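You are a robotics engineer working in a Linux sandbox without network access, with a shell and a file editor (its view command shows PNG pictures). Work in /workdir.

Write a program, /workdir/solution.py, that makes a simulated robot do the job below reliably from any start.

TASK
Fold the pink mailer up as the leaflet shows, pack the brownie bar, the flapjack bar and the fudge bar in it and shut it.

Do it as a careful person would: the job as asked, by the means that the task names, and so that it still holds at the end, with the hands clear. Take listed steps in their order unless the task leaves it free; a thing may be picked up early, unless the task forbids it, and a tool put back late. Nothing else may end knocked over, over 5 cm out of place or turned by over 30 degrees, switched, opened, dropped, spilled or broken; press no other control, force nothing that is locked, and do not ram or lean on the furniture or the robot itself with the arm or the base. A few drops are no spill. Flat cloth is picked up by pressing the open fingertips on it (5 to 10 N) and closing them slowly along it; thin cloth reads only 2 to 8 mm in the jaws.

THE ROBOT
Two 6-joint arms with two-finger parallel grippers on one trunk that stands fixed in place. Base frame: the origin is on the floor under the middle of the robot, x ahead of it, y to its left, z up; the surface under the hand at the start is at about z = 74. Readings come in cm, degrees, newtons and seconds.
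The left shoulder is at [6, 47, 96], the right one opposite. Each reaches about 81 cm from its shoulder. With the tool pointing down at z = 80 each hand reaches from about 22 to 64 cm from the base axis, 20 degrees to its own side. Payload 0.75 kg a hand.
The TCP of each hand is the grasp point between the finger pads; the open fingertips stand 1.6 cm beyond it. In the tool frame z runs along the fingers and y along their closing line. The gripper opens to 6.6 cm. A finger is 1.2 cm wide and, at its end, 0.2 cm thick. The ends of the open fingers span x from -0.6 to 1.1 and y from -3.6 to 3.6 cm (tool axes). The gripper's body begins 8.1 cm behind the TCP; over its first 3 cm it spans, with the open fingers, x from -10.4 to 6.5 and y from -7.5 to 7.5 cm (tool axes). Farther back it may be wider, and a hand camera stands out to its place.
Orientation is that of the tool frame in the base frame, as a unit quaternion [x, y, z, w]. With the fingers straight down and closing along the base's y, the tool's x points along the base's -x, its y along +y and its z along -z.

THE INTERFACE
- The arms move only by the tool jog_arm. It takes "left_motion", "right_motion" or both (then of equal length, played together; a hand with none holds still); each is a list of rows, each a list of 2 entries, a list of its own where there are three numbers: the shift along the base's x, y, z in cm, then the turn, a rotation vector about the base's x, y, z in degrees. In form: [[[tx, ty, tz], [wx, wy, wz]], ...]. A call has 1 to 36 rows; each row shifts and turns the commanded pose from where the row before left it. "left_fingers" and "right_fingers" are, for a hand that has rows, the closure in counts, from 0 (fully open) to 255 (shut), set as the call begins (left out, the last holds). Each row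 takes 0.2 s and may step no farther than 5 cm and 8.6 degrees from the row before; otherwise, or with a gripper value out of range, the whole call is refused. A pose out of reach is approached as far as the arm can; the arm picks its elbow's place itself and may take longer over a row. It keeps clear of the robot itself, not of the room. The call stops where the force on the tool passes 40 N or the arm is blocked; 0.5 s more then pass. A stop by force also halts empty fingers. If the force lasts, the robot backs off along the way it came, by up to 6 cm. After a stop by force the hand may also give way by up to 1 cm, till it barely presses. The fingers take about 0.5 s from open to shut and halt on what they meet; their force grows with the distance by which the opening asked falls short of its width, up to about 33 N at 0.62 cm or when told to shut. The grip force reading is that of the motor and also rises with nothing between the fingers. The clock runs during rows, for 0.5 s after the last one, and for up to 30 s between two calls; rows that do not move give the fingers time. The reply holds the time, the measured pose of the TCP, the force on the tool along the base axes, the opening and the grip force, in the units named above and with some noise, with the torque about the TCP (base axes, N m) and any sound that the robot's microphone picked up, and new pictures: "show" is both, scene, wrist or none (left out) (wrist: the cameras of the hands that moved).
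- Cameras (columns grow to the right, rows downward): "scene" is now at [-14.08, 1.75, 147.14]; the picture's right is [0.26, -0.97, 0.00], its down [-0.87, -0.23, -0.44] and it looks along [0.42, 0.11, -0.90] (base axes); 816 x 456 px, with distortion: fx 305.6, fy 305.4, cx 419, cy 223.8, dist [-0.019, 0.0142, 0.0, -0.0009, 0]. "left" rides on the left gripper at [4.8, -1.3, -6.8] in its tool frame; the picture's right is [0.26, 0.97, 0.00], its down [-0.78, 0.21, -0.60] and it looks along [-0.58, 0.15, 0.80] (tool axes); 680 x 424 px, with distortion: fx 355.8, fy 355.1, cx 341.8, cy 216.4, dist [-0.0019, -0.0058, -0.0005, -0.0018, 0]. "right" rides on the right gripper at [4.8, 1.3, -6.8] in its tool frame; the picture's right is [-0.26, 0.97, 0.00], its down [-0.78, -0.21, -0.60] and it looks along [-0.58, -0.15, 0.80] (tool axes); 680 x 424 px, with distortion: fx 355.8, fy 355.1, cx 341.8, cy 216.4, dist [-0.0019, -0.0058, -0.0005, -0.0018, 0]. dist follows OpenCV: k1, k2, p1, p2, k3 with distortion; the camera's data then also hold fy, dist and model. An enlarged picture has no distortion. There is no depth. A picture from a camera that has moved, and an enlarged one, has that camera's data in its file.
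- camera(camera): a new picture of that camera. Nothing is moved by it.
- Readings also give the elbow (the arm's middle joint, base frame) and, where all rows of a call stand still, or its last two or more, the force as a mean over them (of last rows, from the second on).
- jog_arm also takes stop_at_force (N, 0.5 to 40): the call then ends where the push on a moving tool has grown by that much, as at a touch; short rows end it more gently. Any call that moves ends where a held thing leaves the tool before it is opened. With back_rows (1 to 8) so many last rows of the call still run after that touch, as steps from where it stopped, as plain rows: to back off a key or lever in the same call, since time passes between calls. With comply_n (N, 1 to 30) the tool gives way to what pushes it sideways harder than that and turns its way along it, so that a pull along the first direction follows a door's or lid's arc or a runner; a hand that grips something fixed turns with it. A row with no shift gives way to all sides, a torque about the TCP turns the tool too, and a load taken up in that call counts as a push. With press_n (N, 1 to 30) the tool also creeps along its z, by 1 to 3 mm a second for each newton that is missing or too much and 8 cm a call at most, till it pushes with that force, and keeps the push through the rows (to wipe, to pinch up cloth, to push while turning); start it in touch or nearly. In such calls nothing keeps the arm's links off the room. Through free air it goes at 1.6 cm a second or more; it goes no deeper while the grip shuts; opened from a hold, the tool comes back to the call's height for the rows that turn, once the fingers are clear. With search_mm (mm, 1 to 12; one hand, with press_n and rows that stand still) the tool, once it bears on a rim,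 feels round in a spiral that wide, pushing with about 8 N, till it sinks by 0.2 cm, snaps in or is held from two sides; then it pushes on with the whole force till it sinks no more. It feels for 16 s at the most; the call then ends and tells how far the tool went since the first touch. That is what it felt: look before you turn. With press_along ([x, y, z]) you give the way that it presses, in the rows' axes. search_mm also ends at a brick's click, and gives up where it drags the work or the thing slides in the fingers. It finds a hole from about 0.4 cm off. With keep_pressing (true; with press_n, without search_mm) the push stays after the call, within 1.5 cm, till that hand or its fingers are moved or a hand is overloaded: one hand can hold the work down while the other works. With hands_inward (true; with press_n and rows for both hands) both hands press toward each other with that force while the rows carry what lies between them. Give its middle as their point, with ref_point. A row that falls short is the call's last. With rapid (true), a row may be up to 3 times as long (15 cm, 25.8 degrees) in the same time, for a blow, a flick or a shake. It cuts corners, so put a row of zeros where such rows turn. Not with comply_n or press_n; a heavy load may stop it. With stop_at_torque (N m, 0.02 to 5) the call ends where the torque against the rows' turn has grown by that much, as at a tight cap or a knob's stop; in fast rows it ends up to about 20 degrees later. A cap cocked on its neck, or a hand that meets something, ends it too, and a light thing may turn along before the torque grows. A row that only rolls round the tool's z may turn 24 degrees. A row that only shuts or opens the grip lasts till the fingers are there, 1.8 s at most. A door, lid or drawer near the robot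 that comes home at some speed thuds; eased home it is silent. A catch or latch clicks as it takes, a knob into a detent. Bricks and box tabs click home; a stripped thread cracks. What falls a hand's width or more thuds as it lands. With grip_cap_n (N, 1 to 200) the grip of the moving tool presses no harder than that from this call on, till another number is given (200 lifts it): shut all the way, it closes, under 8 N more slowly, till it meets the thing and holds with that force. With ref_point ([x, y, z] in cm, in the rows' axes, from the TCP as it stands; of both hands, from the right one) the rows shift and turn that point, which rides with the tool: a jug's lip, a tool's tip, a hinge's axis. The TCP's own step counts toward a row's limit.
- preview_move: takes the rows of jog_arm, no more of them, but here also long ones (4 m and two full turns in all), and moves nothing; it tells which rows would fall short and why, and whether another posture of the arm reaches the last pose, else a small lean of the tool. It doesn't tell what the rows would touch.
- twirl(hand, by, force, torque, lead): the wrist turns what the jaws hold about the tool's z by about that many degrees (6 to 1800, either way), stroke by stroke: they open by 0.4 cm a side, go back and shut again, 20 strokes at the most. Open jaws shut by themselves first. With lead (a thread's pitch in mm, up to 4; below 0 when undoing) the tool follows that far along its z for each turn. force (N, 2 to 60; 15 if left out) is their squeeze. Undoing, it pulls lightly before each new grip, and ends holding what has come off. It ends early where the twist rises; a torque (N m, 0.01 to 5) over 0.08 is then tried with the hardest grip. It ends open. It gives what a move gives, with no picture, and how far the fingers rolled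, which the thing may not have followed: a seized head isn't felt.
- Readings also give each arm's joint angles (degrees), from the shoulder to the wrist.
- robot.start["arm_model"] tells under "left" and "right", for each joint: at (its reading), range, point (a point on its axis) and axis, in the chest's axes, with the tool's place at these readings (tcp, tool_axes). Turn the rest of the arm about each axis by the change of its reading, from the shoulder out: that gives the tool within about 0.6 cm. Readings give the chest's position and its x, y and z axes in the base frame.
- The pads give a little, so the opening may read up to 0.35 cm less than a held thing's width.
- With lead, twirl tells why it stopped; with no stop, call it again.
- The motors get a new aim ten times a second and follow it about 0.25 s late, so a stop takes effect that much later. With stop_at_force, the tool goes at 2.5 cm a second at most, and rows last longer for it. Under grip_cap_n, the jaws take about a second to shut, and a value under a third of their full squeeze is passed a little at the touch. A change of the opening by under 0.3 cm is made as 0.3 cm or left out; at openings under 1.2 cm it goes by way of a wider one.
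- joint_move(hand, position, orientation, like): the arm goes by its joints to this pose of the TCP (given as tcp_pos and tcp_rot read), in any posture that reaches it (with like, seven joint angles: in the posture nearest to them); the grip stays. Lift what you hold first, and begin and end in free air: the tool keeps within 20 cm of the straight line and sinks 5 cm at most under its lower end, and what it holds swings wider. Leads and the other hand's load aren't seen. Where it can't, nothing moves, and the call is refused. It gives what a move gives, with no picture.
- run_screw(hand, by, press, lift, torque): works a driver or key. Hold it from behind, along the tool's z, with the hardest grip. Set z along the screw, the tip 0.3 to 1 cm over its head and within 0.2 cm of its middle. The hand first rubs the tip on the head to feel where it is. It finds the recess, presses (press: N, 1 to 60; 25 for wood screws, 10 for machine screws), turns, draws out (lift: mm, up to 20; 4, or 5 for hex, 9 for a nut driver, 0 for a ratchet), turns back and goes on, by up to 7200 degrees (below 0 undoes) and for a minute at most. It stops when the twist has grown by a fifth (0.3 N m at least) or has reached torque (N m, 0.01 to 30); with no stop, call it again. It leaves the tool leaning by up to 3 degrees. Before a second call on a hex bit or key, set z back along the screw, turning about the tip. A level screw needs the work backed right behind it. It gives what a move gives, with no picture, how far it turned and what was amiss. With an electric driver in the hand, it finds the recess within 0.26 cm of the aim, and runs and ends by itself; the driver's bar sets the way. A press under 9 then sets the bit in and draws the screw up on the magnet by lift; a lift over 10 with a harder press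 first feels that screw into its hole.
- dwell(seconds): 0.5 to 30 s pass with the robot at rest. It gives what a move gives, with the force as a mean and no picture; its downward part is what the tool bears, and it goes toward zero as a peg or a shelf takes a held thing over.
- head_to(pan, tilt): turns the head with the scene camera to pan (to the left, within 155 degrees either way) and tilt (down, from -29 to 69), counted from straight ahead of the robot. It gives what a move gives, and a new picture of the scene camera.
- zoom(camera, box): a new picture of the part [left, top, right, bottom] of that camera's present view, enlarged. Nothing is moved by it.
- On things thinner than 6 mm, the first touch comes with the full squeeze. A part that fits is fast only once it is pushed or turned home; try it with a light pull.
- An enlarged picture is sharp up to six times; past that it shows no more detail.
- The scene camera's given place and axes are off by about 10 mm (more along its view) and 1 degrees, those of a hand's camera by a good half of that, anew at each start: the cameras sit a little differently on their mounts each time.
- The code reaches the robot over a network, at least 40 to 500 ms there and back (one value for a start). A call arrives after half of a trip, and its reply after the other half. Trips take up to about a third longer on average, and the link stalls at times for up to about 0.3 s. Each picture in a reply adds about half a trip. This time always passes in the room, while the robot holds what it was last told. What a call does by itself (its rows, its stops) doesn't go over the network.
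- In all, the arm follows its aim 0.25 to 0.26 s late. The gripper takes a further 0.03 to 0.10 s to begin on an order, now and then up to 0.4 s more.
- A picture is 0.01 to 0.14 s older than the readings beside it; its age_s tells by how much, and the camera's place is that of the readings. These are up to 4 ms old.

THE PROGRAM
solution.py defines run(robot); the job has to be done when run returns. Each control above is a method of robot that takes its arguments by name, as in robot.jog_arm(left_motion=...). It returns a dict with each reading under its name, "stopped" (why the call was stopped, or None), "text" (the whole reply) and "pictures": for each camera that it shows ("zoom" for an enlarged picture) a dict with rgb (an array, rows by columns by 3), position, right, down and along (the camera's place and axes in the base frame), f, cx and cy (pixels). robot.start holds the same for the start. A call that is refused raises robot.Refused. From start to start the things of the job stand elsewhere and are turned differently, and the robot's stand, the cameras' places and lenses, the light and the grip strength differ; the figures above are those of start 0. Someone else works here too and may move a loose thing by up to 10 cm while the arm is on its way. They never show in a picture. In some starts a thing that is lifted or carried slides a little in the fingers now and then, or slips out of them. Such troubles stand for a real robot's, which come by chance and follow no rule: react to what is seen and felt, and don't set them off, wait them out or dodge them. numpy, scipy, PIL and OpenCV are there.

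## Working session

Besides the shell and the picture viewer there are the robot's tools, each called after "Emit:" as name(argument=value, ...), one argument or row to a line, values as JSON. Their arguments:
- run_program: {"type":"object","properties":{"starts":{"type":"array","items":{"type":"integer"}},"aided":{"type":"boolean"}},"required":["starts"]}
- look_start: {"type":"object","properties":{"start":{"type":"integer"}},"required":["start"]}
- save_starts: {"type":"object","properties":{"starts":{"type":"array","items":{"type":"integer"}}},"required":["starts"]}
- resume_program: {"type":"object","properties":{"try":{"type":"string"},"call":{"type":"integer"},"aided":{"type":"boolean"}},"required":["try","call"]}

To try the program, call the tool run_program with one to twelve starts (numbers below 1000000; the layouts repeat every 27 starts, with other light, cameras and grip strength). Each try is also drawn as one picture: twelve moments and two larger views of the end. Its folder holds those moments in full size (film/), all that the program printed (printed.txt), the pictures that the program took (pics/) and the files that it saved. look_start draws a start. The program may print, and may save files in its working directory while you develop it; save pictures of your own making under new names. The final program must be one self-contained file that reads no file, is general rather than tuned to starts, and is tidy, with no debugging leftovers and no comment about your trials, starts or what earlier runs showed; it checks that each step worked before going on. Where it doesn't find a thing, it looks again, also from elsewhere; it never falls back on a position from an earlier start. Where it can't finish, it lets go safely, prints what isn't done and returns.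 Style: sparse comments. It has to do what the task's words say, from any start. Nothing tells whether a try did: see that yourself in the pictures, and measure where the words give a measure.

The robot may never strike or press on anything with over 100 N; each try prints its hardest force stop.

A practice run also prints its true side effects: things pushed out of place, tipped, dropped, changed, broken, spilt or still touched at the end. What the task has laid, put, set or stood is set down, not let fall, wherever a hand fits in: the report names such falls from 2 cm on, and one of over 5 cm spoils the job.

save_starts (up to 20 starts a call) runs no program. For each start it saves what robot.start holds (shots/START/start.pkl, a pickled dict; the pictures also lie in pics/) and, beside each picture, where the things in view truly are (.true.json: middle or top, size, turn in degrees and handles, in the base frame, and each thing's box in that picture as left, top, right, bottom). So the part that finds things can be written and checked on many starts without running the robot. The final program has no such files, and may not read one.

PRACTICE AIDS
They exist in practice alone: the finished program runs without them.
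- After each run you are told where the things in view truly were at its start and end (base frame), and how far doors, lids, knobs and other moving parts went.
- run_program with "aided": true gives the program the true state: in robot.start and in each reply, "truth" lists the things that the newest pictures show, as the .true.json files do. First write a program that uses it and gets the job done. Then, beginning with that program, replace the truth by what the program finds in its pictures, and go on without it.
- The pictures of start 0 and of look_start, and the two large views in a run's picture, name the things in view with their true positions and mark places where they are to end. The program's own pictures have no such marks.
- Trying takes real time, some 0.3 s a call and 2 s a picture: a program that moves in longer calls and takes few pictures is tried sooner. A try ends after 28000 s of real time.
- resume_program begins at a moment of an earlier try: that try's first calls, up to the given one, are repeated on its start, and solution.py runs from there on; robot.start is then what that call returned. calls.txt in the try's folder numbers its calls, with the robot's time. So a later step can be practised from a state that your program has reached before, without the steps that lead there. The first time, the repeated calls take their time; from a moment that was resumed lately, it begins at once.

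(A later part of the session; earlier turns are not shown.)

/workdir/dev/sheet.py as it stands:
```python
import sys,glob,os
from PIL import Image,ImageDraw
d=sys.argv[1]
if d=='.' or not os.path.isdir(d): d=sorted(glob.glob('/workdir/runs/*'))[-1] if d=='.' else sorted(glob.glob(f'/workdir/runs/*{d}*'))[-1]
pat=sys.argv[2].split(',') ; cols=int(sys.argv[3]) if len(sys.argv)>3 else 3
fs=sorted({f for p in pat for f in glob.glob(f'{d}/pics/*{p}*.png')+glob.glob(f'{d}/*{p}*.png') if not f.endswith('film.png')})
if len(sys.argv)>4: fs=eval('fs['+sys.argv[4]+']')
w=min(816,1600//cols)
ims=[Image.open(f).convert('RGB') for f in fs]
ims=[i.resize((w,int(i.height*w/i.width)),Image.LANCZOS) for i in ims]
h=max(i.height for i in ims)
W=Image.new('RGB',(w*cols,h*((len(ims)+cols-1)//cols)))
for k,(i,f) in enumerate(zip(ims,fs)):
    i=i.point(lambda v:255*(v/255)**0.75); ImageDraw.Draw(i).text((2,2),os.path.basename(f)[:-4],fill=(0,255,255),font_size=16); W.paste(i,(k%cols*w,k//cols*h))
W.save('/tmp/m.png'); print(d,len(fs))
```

```bash
cd /workdir; cat $(ls -d runs/* | tail -1)/log.txt; python3 dev/sheet.py . fit,zoom 4
```

```text
#11 t28 jog_ | l [3.44 6.15 2.07] e[-0.06  0.15  0.07] F[-6.  4.  4.] w0.00/22 | r [-12.19  -6.58   2.89] e[-0.19 -0.08 -0.11] F[-4. -9.  3.] w0.00/22
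      ## [[33.8, 2.4, 74.1] -4 t0] 
   look [-0.07  0.06 -0.11 -0.24 -0.04 -0.14  0.05 -0.08  0.07 -0.2   0.09 -0.13  0.01  0.01 -0.04] [29, 38]
#12 t30 jog_ | l [3.58 6.2  0.01] e[ 0.08  0.2  -0.09] F[-4.  6. 14.] w0.00/22
#13 t32 jog_ | l [4.75 5.9  0.01] e[-0.25 -0.1  -0.09] F[-11.   3.  14.] w0.00/22
#14 t33 jog_ | r [-13.27  -6.32   2.13] e[0.03 0.18 0.13] F[-4. -6.  3.] w0.00/22
      ## [[34.9, 1.9, 74.1] -4 t0] 
   look [ 0.05  0.04  0.21  0.01 -0.03  0.   -0.35 -0.26  0.27] [27]
#15 t36 jog_ | r [-13.37  -6.55   0.15] e[-0.   -0.05  0.35] F[ 1. -2.  7.] w0.00/21 !!right hand out of reach, approrow 7 (row 7: the arm would meet the robot's body; short by 0.5 cm and 1.0 degre
#16 t37 jog_ | l [3.07 6.24 0.03] e[ 0.02 -0.01 -0.07] F[10. -3.  6.] w0.00/21
#17 t40 jog_ | r [-12.27  -6.2    1.62] e[0.98 0.35 0.28] F[ 1.  5. -6.] w0.00/22
#18 t46 jog_ | r [-8.59 -6.18  7.28] e[0.07 0.37 0.12] F[ 6.  8. -5.] w0.00/22
#19 t47 jog_ | r [-13.27  -6.     7.23] e[-0.27  0.5   0.23] F[ 3. 10. -4.] w0.00/22
      ## [[34.4, 1.9, 74.1] -3 t0] 
   look [  0.03   0.01  -0.01  -0.24   0.15  -0.12  -0.19  -0.08   0.73 -40.15] [68]
#20 t48 jog_ | r [-13.77  -6.01   4.31] e[-12.43   0.49   3.51] F[1. 1. 4.] w0.00/22 !!right hand out of reach, approrow 4 (row 4: the arm would meet the robot's body; short by 0.3 cm and 0.0 degre
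#21 t48 came
      ## [[34.4, 1.9, 74.1] -3 t0] 
#22 t52 jog_ | r [-10.2   -9.72  10.17] e[-0.2   0.28  0.17] F[ 3. 10. -4.] w0.00/21
      ## [[34.3, 1.9, 74.1] -3 t0] 
   look [ 0.02  0.   -0.04  0.07  0.05  0.   -0.11 -0.   -0.15 -6.17] [46]
#23 t52 zoom
      ## [[34.3, 1.9, 74.1] -3 t0] 
=== checkpoint front at call 23
#24 t56 jog_ | l [2.8  6.   1.92] e[-0.2   0.   -0.08] F[ 2. -2.  4.] w0.00/22 | r [  8.63 -15.41   2.58] e[0.03 0.19 0.58] F[1. 2. 3.] w0.00/22
      ## [[34.0, 1.9, 74.1] -3 t0] 
   look [ 0.03  0.06 -0.07 -0.19 -0.08  0.09 -0.03 -0.05  0.06  0.04 -0.22 -0.   -0.03 -0.04  0.24] [29, 29]
#25 t59 jog_ | l [2.9  6.07 0.06] e[-0.1   0.07 -0.04] F[-6.  7. 17.] w0.00/22
#26 t61 jog_ | r [  8.74 -15.33  -0.08] e[0.14 0.24 0.12] F[-4. -4.  8.] w0.00/22
#27 t63 jog_ | l [3.08 5.77 0.06] e[ 0.08  0.57 -0.04] F[-8. 17. 20.] w0.00/22
#28 t65 jog_ | r [  8.8  -15.36   0.38] e[ 0.06 -0.12 -0.51] F[ 2. -4. -5.] w0.00/22
#29 t70 jog_ | r [  8.43 -11.91   5.46] e[-0.31  0.24 -0.52] F[10. 14. -4.] w0.00/22
#30 t72 jog_ | r [  8.53 -16.78   4.62] e[-0.07  0.22 -0.38] F[ 9.  5. -6.] w0.00/22
      ## [[34.2, 1.2, 74.1] -2 t0] rbe=8.1
#31 t77 jog_ | r [ 8.4  -4.85  0.69] e[-0.2   0.45 -0.04] F[-6. -6.  6.] w0.00/22
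#32 t80 jog_ | r [  8.45 -12.71   4.7 ] e[-0.15  0.29 -0.3 ] F[ 8.  7. -6.] w0.00/22
      ## [[34.2, 1.1, 74.1] -2 t0] rbe=8.1
   look [-0.02  0.04  0.05  0.16 -0.16 -0.08  0.14 -0.27  0.43  0.  ] [52]
#33 t84 jog_ | l [ 8.72 15.41  2.17] e[ 0.12 -0.19  0.17] F[ 2. -1.  3.] w0.00/22 | r [ 2.6  -5.57  1.85] e[-0.4   0.43 -0.15] F[1. 1. 4.] w0.00/22
      ## [[34.0, 1.1, 74.1] -2 t0] rbe=8.1
   look [-0.02  0.13  0.01 -0.   -0.06 -0.18  0.05 -0.1  -0.01  0.02 -0.06 -0.21 -0.13 -0.14  0.28] [22, 42]
#34 t86 jog_ | r [ 2.62 -5.64  0.03] e[-0.38  0.36 -0.07] F[-3. -2. 14.] w0.00/22
#35 t88 jog_ | l [ 8.55 15.63 -0.04] e[-0.05  0.06  0.16] F[ 3. -2. 16.] w0.00/22
#36 t90 jog_ | r [ 2.88 -5.12  0.03] e[-0.12  0.08 -0.07] F[ -7. -14.  14.] w0.00/22
#37 t92 jog_ | l [ 7.83 14.57  0.55] e[-0.72 -0.98 -0.38] F[ 7. -5. -6.] w0.00/22
#38 t98 jog_ | l [ 8.21 12.62  5.46] e[-0.33  0.17 -0.56] F[10. -9. -5.] w0.00/23
#39 t100 jog_ | l [ 8.59 17.4   4.75] e[-0.01  0.4  -0.25] F[ 2. -1.  3.] w0.00/22
      ## [[34.4, 1.9, 74.1] -2 t0] rbe=8.1
#40 t105 jog_ | l [8.57 5.45 0.59] e[-0.03  0.16 -0.14] F[-8.  6.  4.] w0.00/22
#41 t107 jog_ | l [ 8.63 13.16  4.61] e[ 0.03  0.16 -0.39] F[ 9. -6. -6.] w0.00/23
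      ## [[34.4, 1.9, 74.1] -2 t0] rbe=8.1
   look [-0.03 -0.02  0.04 -0.3   0.06 -0.06  0.23  0.16  0.14  0.  ] [35]
#42 t107 zoom
      ## [[34.4, 1.9, 74.1] -2 t0] rbe=8.1
=== checkpoint ears at call 42
/workdir/runs/019_start7 13
```

```bash
cd /workdir; ls; ls dev; wc -l dev/*.py
```

```text
dev
pics
runs
shots
solution.py
start0
build.sh
debug.py
kin.py
lib0.py
p1_geom.py
p2_vision.py
p3_motion.py
p4_survey.py
p5_fold.py
sheet.py
sol.py
   67 dev/debug.py
   23 dev/kin.py
   67 dev/lib0.py
  215 dev/p1_geom.py
  175 dev/p2_vision.py
  164 dev/p3_motion.py
   59 dev/p4_survey.py
   59 dev/p5_fold.py
   15 dev/sheet.py
  672 dev/sol.py
 1516 total
```

```bash
cd /workdir/dev; cat p1_geom.py p2_vision.py
```

```text
"""Folds the pink mailer as its leaflet shows, packs the three bars and shuts it.

Lengths are in cm and angles in degrees. The mailer's own frame has its origin under the middle
of its floor, X toward the lid, Y to the left and Z up.
"""
import itertools

import cv2
import numpy as np
from scipy.ndimage import map_coordinates, uniform_filter1d
from scipy.optimize import least_squares
from scipy.spatial.transform import Rotation

SIDE = {'left': 1, 'right': -1}
TABLE = 74.0
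CARD = 0.15
OPEN = 6.6
TIP = np.array([0.25, 0.0, 1.6])
DOWN = np.diag([-1.0, 1.0, -1.0])


class Trouble(Exception):
    """A step that could not be brought to its end."""


# ---------------------------------------------------------------- geometry

def vec(*v):
    return np.array(v, float)


def unit(v):
    return np.asarray(v, float) / np.linalg.norm(v)


def sind(a):
    return np.sin(np.radians(a))


def cosd(a):
    return np.cos(np.radians(a))


def rx(a):
    c, s = cosd(a), sind(a)
    return np.array([[1, 0, 0], [0, c, -s], [0, s, c]])


def ry(a):
    c, s = cosd(a), sind(a)
    return np.array([[c, 0, s], [0, 1, 0], [-s, 0, c]])


def rz(a):
    c, s = cosd(a), sind(a)
    return np.array([[c, -s, 0], [s, c, 0], [0, 0, 1]])


def turn(w):
    return cv2.Rodrigues(np.radians(np.asarray(w, float)))[0]


def turn_of(R):
    return Rotation.from_matrix(R).as_rotvec(degrees=True)


def wrap(a, period=360):
    return (a + period / 2) % period - period / 2


def tool_axes(z, y):
    """The tool's axes with the fingers along z and closing as nearly as may be along y."""
    z = unit(z)
    y = unit(np.asarray(y, float) - z * np.dot(y, z))
    return np.c_[np.cross(y, z), y, z]


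# ---------------------------------------------------------------- the arms' kinematics

UPPER, UPPER_BEND, FORE, HAND = 30.585, 11.23, 30.0, 19.97
FLANGE = ry(-90) @ DOWN
JOINT_RANGE = np.array([[-175, 175], [-104, 70], [2, 178], [-175, 175], [-105, 126], [-175, 175]], float)


def forward(hand, q):
    """TCP position and axes, and a point on each joint's axis with that axis."""
    s = SIDE[hand]
    shoulder = vec(6, 47 * s, 96)
    R = rz(-s * q[0])
    axes = [vec(0, 0, -s), R[:, 1], R[:, 1]]
    elbow = shoulder + UPPER * (R @ ry(q[1] + UPPER_BEND))[:, 2]
    R = R @ ry(q[1] + q[2] - 90)
    wrist = elbow + FORE * R[:, 0]
    axes.append(-s * R[:, 0])
    R = R @ rx(-s * q[3]) @ ry(q[4])
    axes += [R[:, 1], -s * R[:, 0]]
    points = np.array([shoulder, shoulder, elbow, elbow, wrist, wrist])
    return wrist + HAND * R[:, 0], R @ rx(-s * q[5]) @ FLANGE, points, np.array(axes)


def inverse(hand, p, R, near):
    """Joint angles for a TCP pose, in the posture nearest to the angles given."""
    s = SIDE[hand]
    w = p - HAND * R[:, 2] - vec(6, 47 * s, 96)
    d = np.linalg.norm(w)
    rise = np.degrees(np.arcsin(w[2] / d))
    a = np.degrees(np.arccos(np.clip((UPPER ** 2 + d * d - FORE ** 2) / (2 * UPPER * d), -1, 1)))
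    b = np.degrees(np.arccos(np.clip((FORE ** 2 + d * d - UPPER ** 2) / (2 * FORE * d), -1, 1)))
    q0, q1 = -s * np.degrees(np.arctan2(w[1], w[0])), 90 - rise - a - UPPER_BEND
    q2 = b - rise + 90 - q1
    M = (rz(-s * q0) @ ry(q1 + q2 - 90)).T @ R @ FLANGE.T
    pitch = np.degrees(np.arccos(np.clip(M[0, 0], -1, 1)))
    roll1 = -s * np.degrees(np.arctan2(M[1, 0], -M[2, 0]))
    roll2 = -s * np.degrees(np.arctan2(M[0, 1], M[0, 2]))
    wrists = [vec(near[3] + wrap(roll1 + k - near[3]), p, near[5] + wrap(roll2 + k - near[5]))
              for k, p in ((0, pitch), (180, -pitch))]
    return np.r_[q0, q1, q2, min(wrists, key=lambda c: np.abs(c - near[3:]).sum())]


def weight_torque(hand, q):
    """Roughly what the arm's own weight puts on each joint, in N m."""
    p, R, points, axes = forward(hand, q)
    parts = ((1, 0.8, (points[0] + points[2]) / 2), (2, 0.85, 0.35 * points[2] + 0.65 * points[4]), (5, 0.6, p - 10 * R[:, 2]))
    return sum((np.arange(6) <= last) * (np.cross(at - points, vec(0, 0, -0.0981 * mass)) * axes).sum(1)
               for last, mass, at in parts)


# ---------------------------------------------------------------- the mailer

def mirrored(half):
    return half + [(x, -y) for x, y in reversed(half)]


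def make_panels():
    """name: (parent, a point on the crease, the crease's axis, outline in the flat blank)."""
    panels = {
        'floor': (None, None, None, mirrored([(-6.1, 9.58), (6.1, 9.58)])),
        'front': ('floor', (-6.1, 0), (0, 1), mirrored([(-11.4, 0.3), (-12.4, 1.1), (-12.4, 9.35), (-6.1, 9.35)])),
        'back': ('floor', (6.1, 0), (0, -1), mirrored([(6.1, 9.35), (12.49, 9.35)])),
        'lid': ('back', (12.49, 0), (0, -1), mirrored([(12.49, 8.75), (24.42, 8.75)])),
        'tuck': ('lid', (24.42, 0), (0, -1),
                 mirrored([(24.42, 8.36), (28.2, 8.36), (29.1, 8.17), (29.75, 7.7), (30.2, 7.0), (30.37, 6.1)])),
    }
    ear = [(6.25, 9.35), (6.25, 14.6), (6.6, 14.95), (10.65, 14.95), (12.0, 12.45), (12.27, 9.35)]
    for hand, s in SIDE.items():
        for name, parent, y, outline in (
                ('outer', 'floor', 9.58, [(-6.12, 9.58), (-6.12, 15.97), (6.12, 15.97), (6.12, 9.58)]),
                ('top', hand + ' outer', 15.97, [(-5.82, 15.97), (-5.8, 16.47), (5.8, 16.47), (5.82, 15.97)]),
                ('inner', hand + ' top', 16.47, [(-5.8, 16.47), (-5.52, 22.6), (5.52, 22.6), (5.8, 16.47)]),
                ('back ear', 'back', 9.35, ear),
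                ('front ear', 'front', 9.35, [(-x, y) for x, y in reversed(ear)]),
                ('wing', 'lid', 8.75, [(12.56, 8.75), (12.96, 10.18), (13.84, 11.43), (14.85, 12.46),
                                       (17.72, 14.35), (22.0, 14.35), (23.87, 8.75)])):
            panels[f'{hand} {name}'] = (parent, (0, s * y), (s, 0), [(x, s * y) for x, y in outline[::s]])
    return panels


PANELS = make_panels()


def rim_samples(outline, spacing=0.7):
    """Points along a panel's outline and the outward direction at each."""
    corners = np.c_[outline, np.zeros(len(outline))]
    points, outward = [], []
    for a, b in zip(corners, np.roll(corners, -1, 0)):
        n = int(np.linalg.norm(b - a) / spacing)
        points += [a + (b - a) * (k + 0.5) / n for k in range(n)]
        outward += [np.cross(vec(0, 0, 1), unit(b - a))] * n
    return np.array(points), np.array(outward)


RIMS = {name: rim_samples(panel[3]) for name, panel in PANELS.items()}


class Mailer:
    """Where the mailer lies and how far each crease is folded."""

    def __init__(self, x, y, yaw, folds=None):
        self.x, self.y, self.yaw = x, y, yaw
        self.folds = dict.fromkeys(list(PANELS)[1:], 0.0) | (folds or {})

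    def changed(self, shift=(0, 0, 0), folds=None):
        return Mailer(self.x + shift[0], self.y + shift[1], self.yaw + shift[2], self.folds | (folds or {}))

    @property
    def axes(self):
        return rz(self.yaw)

    def to_base(self, p):
        return vec(self.x, self.y, TABLE) + np.asarray(p, float) @ self.axes.T

    def from_base(self, p):
        return (np.asarray(p, float) - vec(self.x, self.y, TABLE)) @ self.axes

    def frames(self):
        """For each panel the turn and shift that take it from the flat blank to the base frame."""
        frames = {'floor': (self.axes, vec(self.x, self.y, TABLE + CARD / 2))}
        for name, (parent, pivot, axis, _) in PANELS.items():
            if parent:
                R, t = frames[parent]
                fold, pivot = turn(vec(*axis, 0) * self.folds[name]), vec(*pivot, 0)
                frames[name] = (R @ fold, t + R @ (pivot - fold @ pivot))
        return frames

    def outlines(self):
        return {name: np.array(PANELS[name][3]) @ R[:, :2].T + t for name, (R, t) in self.frames().items()}

    def rim(self, eye):
        """The rims of the faces that are turned toward the eye, with their outward directions."""
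        points, outward = [], []
        for name, (R, t) in self.frames().items():
            p = RIMS[name][0] @ R.T + t
            points.append(p + R[:, 2] * CARD / 2 * np.sign(R[:, 2] @ (eye - p[0])))
            outward.append(RIMS[name][1] @ R.T)
        return np.concatenate(points), np.concatenate(outward)


# ---------------------------------------------------------------- pictures

class Lens:
    """A camera's place (its axes are right, down and along) and its projection."""

    def __init__(self, position, axes, focal, centre, dist):
        self.position, self.axes, self.focal, self.centre, self.dist = position, axes, focal, centre, dist

    @staticmethod
    def of(pic):
        axes = Rotation.from_matrix(np.c_[pic['right'], pic['down'], pic['along']]).as_matrix()
        dist = pic.get('dist')
        return Lens(vec(*pic['position']), axes, vec(pic['f'], pic.get('fy') or pic['f']),
                    vec(pic['cx'], pic['cy']), np.zeros(5) if dist is None else vec(*dist))

    def placed(self, position, axes):
        return Lens(position, axes, self.focal, self.centre, self.dist)

    def nudged(self, x):
        return self.placed(self.position + x[:3], turn(x[3:6]) @ self.axes)

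    def depth(self, points):
        return (points - self.position) @ self.axes[:, 2]

    def project(self, points):
        p = (np.atleast_2d(points) - self.position) @ self.axes
        x, y = np.clip(p[:, :2] / np.maximum(p[:, 2:], 0.5), -50, 50).T
        k1, k2, p1, p2, k3 = self.dist
        r2 = np.minimum(x * x + y * y, 3.0)
        gain = 1 + r2 * (k1 + r2 * (k2 + r2 * k3))
        bent = np.c_[x * gain + 2 * p1 * x * y + p2 * (r2 + 2 * x * x), y * gain + p1 * (r2 + 2 * y * y) + 2 * p2 * x * y]
        return bent * self.focal + self.centre

    def on_level(self, pixels, z):
        """Where the rays through these pixels meet the height z."""
        K = np.array([[self.focal[0], 0, self.centre[0]], [0, self.focal[1], self.centre[1]], [0, 0, 1]])
        xy = cv2.undistortPoints(np.asarray(pixels, float).reshape(-1, 1, 2), K, self.dist).reshape(-1, 2)
        rays = np.c_[xy, np.ones(len(xy))] @ self.axes.T
        return self.position + rays * ((z - self.position[2]) / np.minimum(rays[:, 2:], -1e-3))


def ramp(v, low, high):
    return np.clip((v - low) / (high - low), 0, 1)


class Picture:
    """A picture with maps of what looks like pink card, like wood and like the black robot."""

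    def __init__(self, pic):
        self.rgb = np.asarray(pic['rgb'])
        self.lens = Lens.of(pic)
        self.size = vec(*self.rgb.shape[1::-1])
        smooth = cv2.GaussianBlur(self.rgb.astype(np.float32), (0, 0), 0.9)
        log = np.log(smooth + 8)
        self.red, self.blue = log[..., 0] - log[..., 1], log[..., 2] - log[..., 1]
        self.bright = smooth.max(2)
        self.pink = ramp(self.blue, -0.3, -0.14) * ramp(self.red, 0.08, 0.15) * ramp(self.bright, 55, 85)
        self.wood = ramp(-self.blue, 0.16, 0.26) * ramp(self.bright, 45, 70)

    def inside(self, pixels, margin=3):
        return ((pixels > margin) & (pixels < self.size - 1 - margin)).all(-1)


def sample(image, pixels):
    return map_coordinates(image, [pixels[..., 1], pixels[..., 0]], order=1, mode='nearest')


def fill(shape, lens, polygons):
    mask = np.zeros(shape, np.uint8)
    for polygon in polygons:
        if lens.depth(polygon).min() > 1:
            cv2.fillPoly(mask, [np.round(lens.project(polygon) * 8).astype(np.int32)], 255, shift=3)
    return mask


def find_rim(picture, lens, mailer, reach):
    """Finds the mailer's silhouette within reach pixels of where it is expected.

    Returns the indices of the rim points that were found, their pixels and the normals there.
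    """
    points, outward = mailer.rim(lens.position)
    along = np.roll(points, -1, 0) - points
    along = np.where(np.abs((outward * np.roll(outward, -1, 0)).sum(1, keepdims=True)) > 0.9999,
                     along, points - np.roll(points, 1, 0))
    pixels = lens.project(points)
    tangent = lens.project(points + 0.05 * along) - pixels
    normal = np.c_[-tangent[:, 1], tangent[:, 0]] / (np.linalg.norm(tangent, axis=1, keepdims=True) + 1e-9)
    normal *= np.sign((normal * (lens.project(points + 0.05 * outward) - pixels)).sum(1, keepdims=True))
    mask = fill(picture.pink.shape, lens, mailer.outlines().values())
    clear = (0.3 * lens.focal[0] / np.maximum(lens.depth(points), 1)).clip(3, 12)[:, None]
    free = (sample(mask, pixels + normal * clear) == 0) & (sample(mask, pixels + normal * 2 * clear) == 0)
    index = np.flatnonzero(free & picture.inside(pixels) & (lens.depth(points) > 3))
    if not len(index):
        return index, np.zeros((0, 2)), np.zeros((0, 2))
    steps = np.arange(-reach - 10, reach + 10.1, 0.5)
    line = pixels[index, None] + steps[:, None] * normal[index, None]
    pink = uniform_filter1d(sample(picture.pink, line), 5, axis=1)
    wood = uniform_filter1d(sample(picture.wood, line) * picture.inside(line, 1), 7, axis=1)
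    score = (np.roll(pink, 4, 1) - np.roll(pink, -4, 1)) * np.roll(pink, 8, 1) * np.maximum(
        np.roll(wood, -8, 1), np.roll(wood, -14, 1))
    score *= (np.abs(steps) <= reach)
    best = (score * (1 - 0.4 * np.abs(steps) / reach)).argmax(1)
    rows = np.arange(len(index))
    window = np.clip(best[:, None] + np.arange(-5, 6), 0, len(steps) - 1)
    weight = score[rows[:, None], window].clip(0) ** 2 + 1e-9
    offset = (weight * steps[window]).sum(1) / weight.sum(1)
    good = score[rows, best] > 0.45
    index = index[good]
    return index, pixels[index] + offset[good, None] * normal[index], normal[index]


def fit_rims(pictures, model, x, prior, reaches=(30, 16, 8, 4)):
    """Fits x so that the mailer's silhouette matches in all pictures.

    model(x) gives a (lens, mailer) for each picture and prior(x) further residuals. Returns x
    and for each picture the count of rim points that agree.
    """
    def misses(x, found):
        return [((lens.project(mailer.rim(lens.position)[0][index]) - pixels) * normal).sum(1)
                for (lens, mailer), (index, pixels, normal) in zip(model(x), found)]

    for reach in reaches:
        found = [find_rim(picture, lens, mailer, reach) for picture, (lens, mailer) in zip(pictures, model(x))]
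        scale = max(reach / 4, 1.0)

        def residuals(x):
            miss = np.concatenate(misses(x, found)) / scale
            return np.r_[np.sign(miss) * np.sqrt(np.log1p(miss * miss)), prior(x)]

        x = least_squares(residuals, x, max_nfev=12, xtol=1e-4, ftol=1e-4).x
    return x, [int((np.abs(miss) < 2).sum()) for miss in misses(x, found)]


def finger_outline():
    """Points on the silhouette of the open fingers as a hand's camera sees it, with tangents."""
    points, tangents = [], []
    for s in (1, -1):
        corners = np.array([(1.47, 1.63, -1.9), (0.75, 0.16, 1.6), (0.75, 0, 1.6), (-0.25, 0, 1.6), (-1.46, 0.32, -1.9)])
        corners[:, 1] = s * (corners[:, 1] + OPEN / 2)
        for a, b, n in zip(corners, corners[1:], (10, 2, 8, 10)):
            points += [a + (b - a) * (k + 0.5) / n for k in range(n)]
            tangents += [s * (b - a)] * n
    return np.array(points), np.array(tangents)


def fit_mount(picture, lens):
    """Corrects a hand camera's place in its tool frame by where the open fingers show."""
    points, tangents = finger_outline()

    def expected(lens):
        pixels = lens.project(points)
        t = lens.project(points + 0.01 * tangents) - pixels
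        return pixels, np.c_[-t[:, 1], t[:, 0]] / np.linalg.norm(t, axis=1, keepdims=True)

    blurred = cv2.GaussianBlur(np.log(picture.bright + 25), (0, 0), 3)
    normal = expected(lens)[1]
    shifts = np.array(list(itertools.product(np.arange(-1.8, 1.9, 0.2), repeat=3)))
    pixels = lens.project((points - shifts[:, None]).reshape(-1, 3)).reshape(len(shifts), -1, 2)
    contrast = (sample(blurred, pixels + 7 * normal) - sample(blurred, pixels - 7 * normal)).mean(1)
    x = np.r_[shifts[contrast.argmax()], 0, 0, 0]
    for reach in (16, 10, 6, 4):
        pixels, normal = expected(lens.nudged(x))
        steps = np.arange(-reach, reach + 0.1, 0.25)
        slope = np.gradient(sample(picture.bright, pixels[:, None] + steps[:, None] * normal[:, None]), axis=1)
        slope = uniform_filter1d(slope, 5, axis=1)
        edge, seen = pixels + steps[slope.argmax(1), None] * normal, slope.max(1) > 1.2

        def residuals(x):
            return np.r_[((lens.nudged(x).project(points) - edge) * normal).sum(1)[seen] / 0.5, x[:3] / 0.5, x[3:] / 0.4]

        result = least_squares(residuals, x, loss='soft_l1', f_scale=2)
        x = result.x
    return lens.nudged(x), int((np.abs(result.fun[:-6]) < 3).sum())
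```

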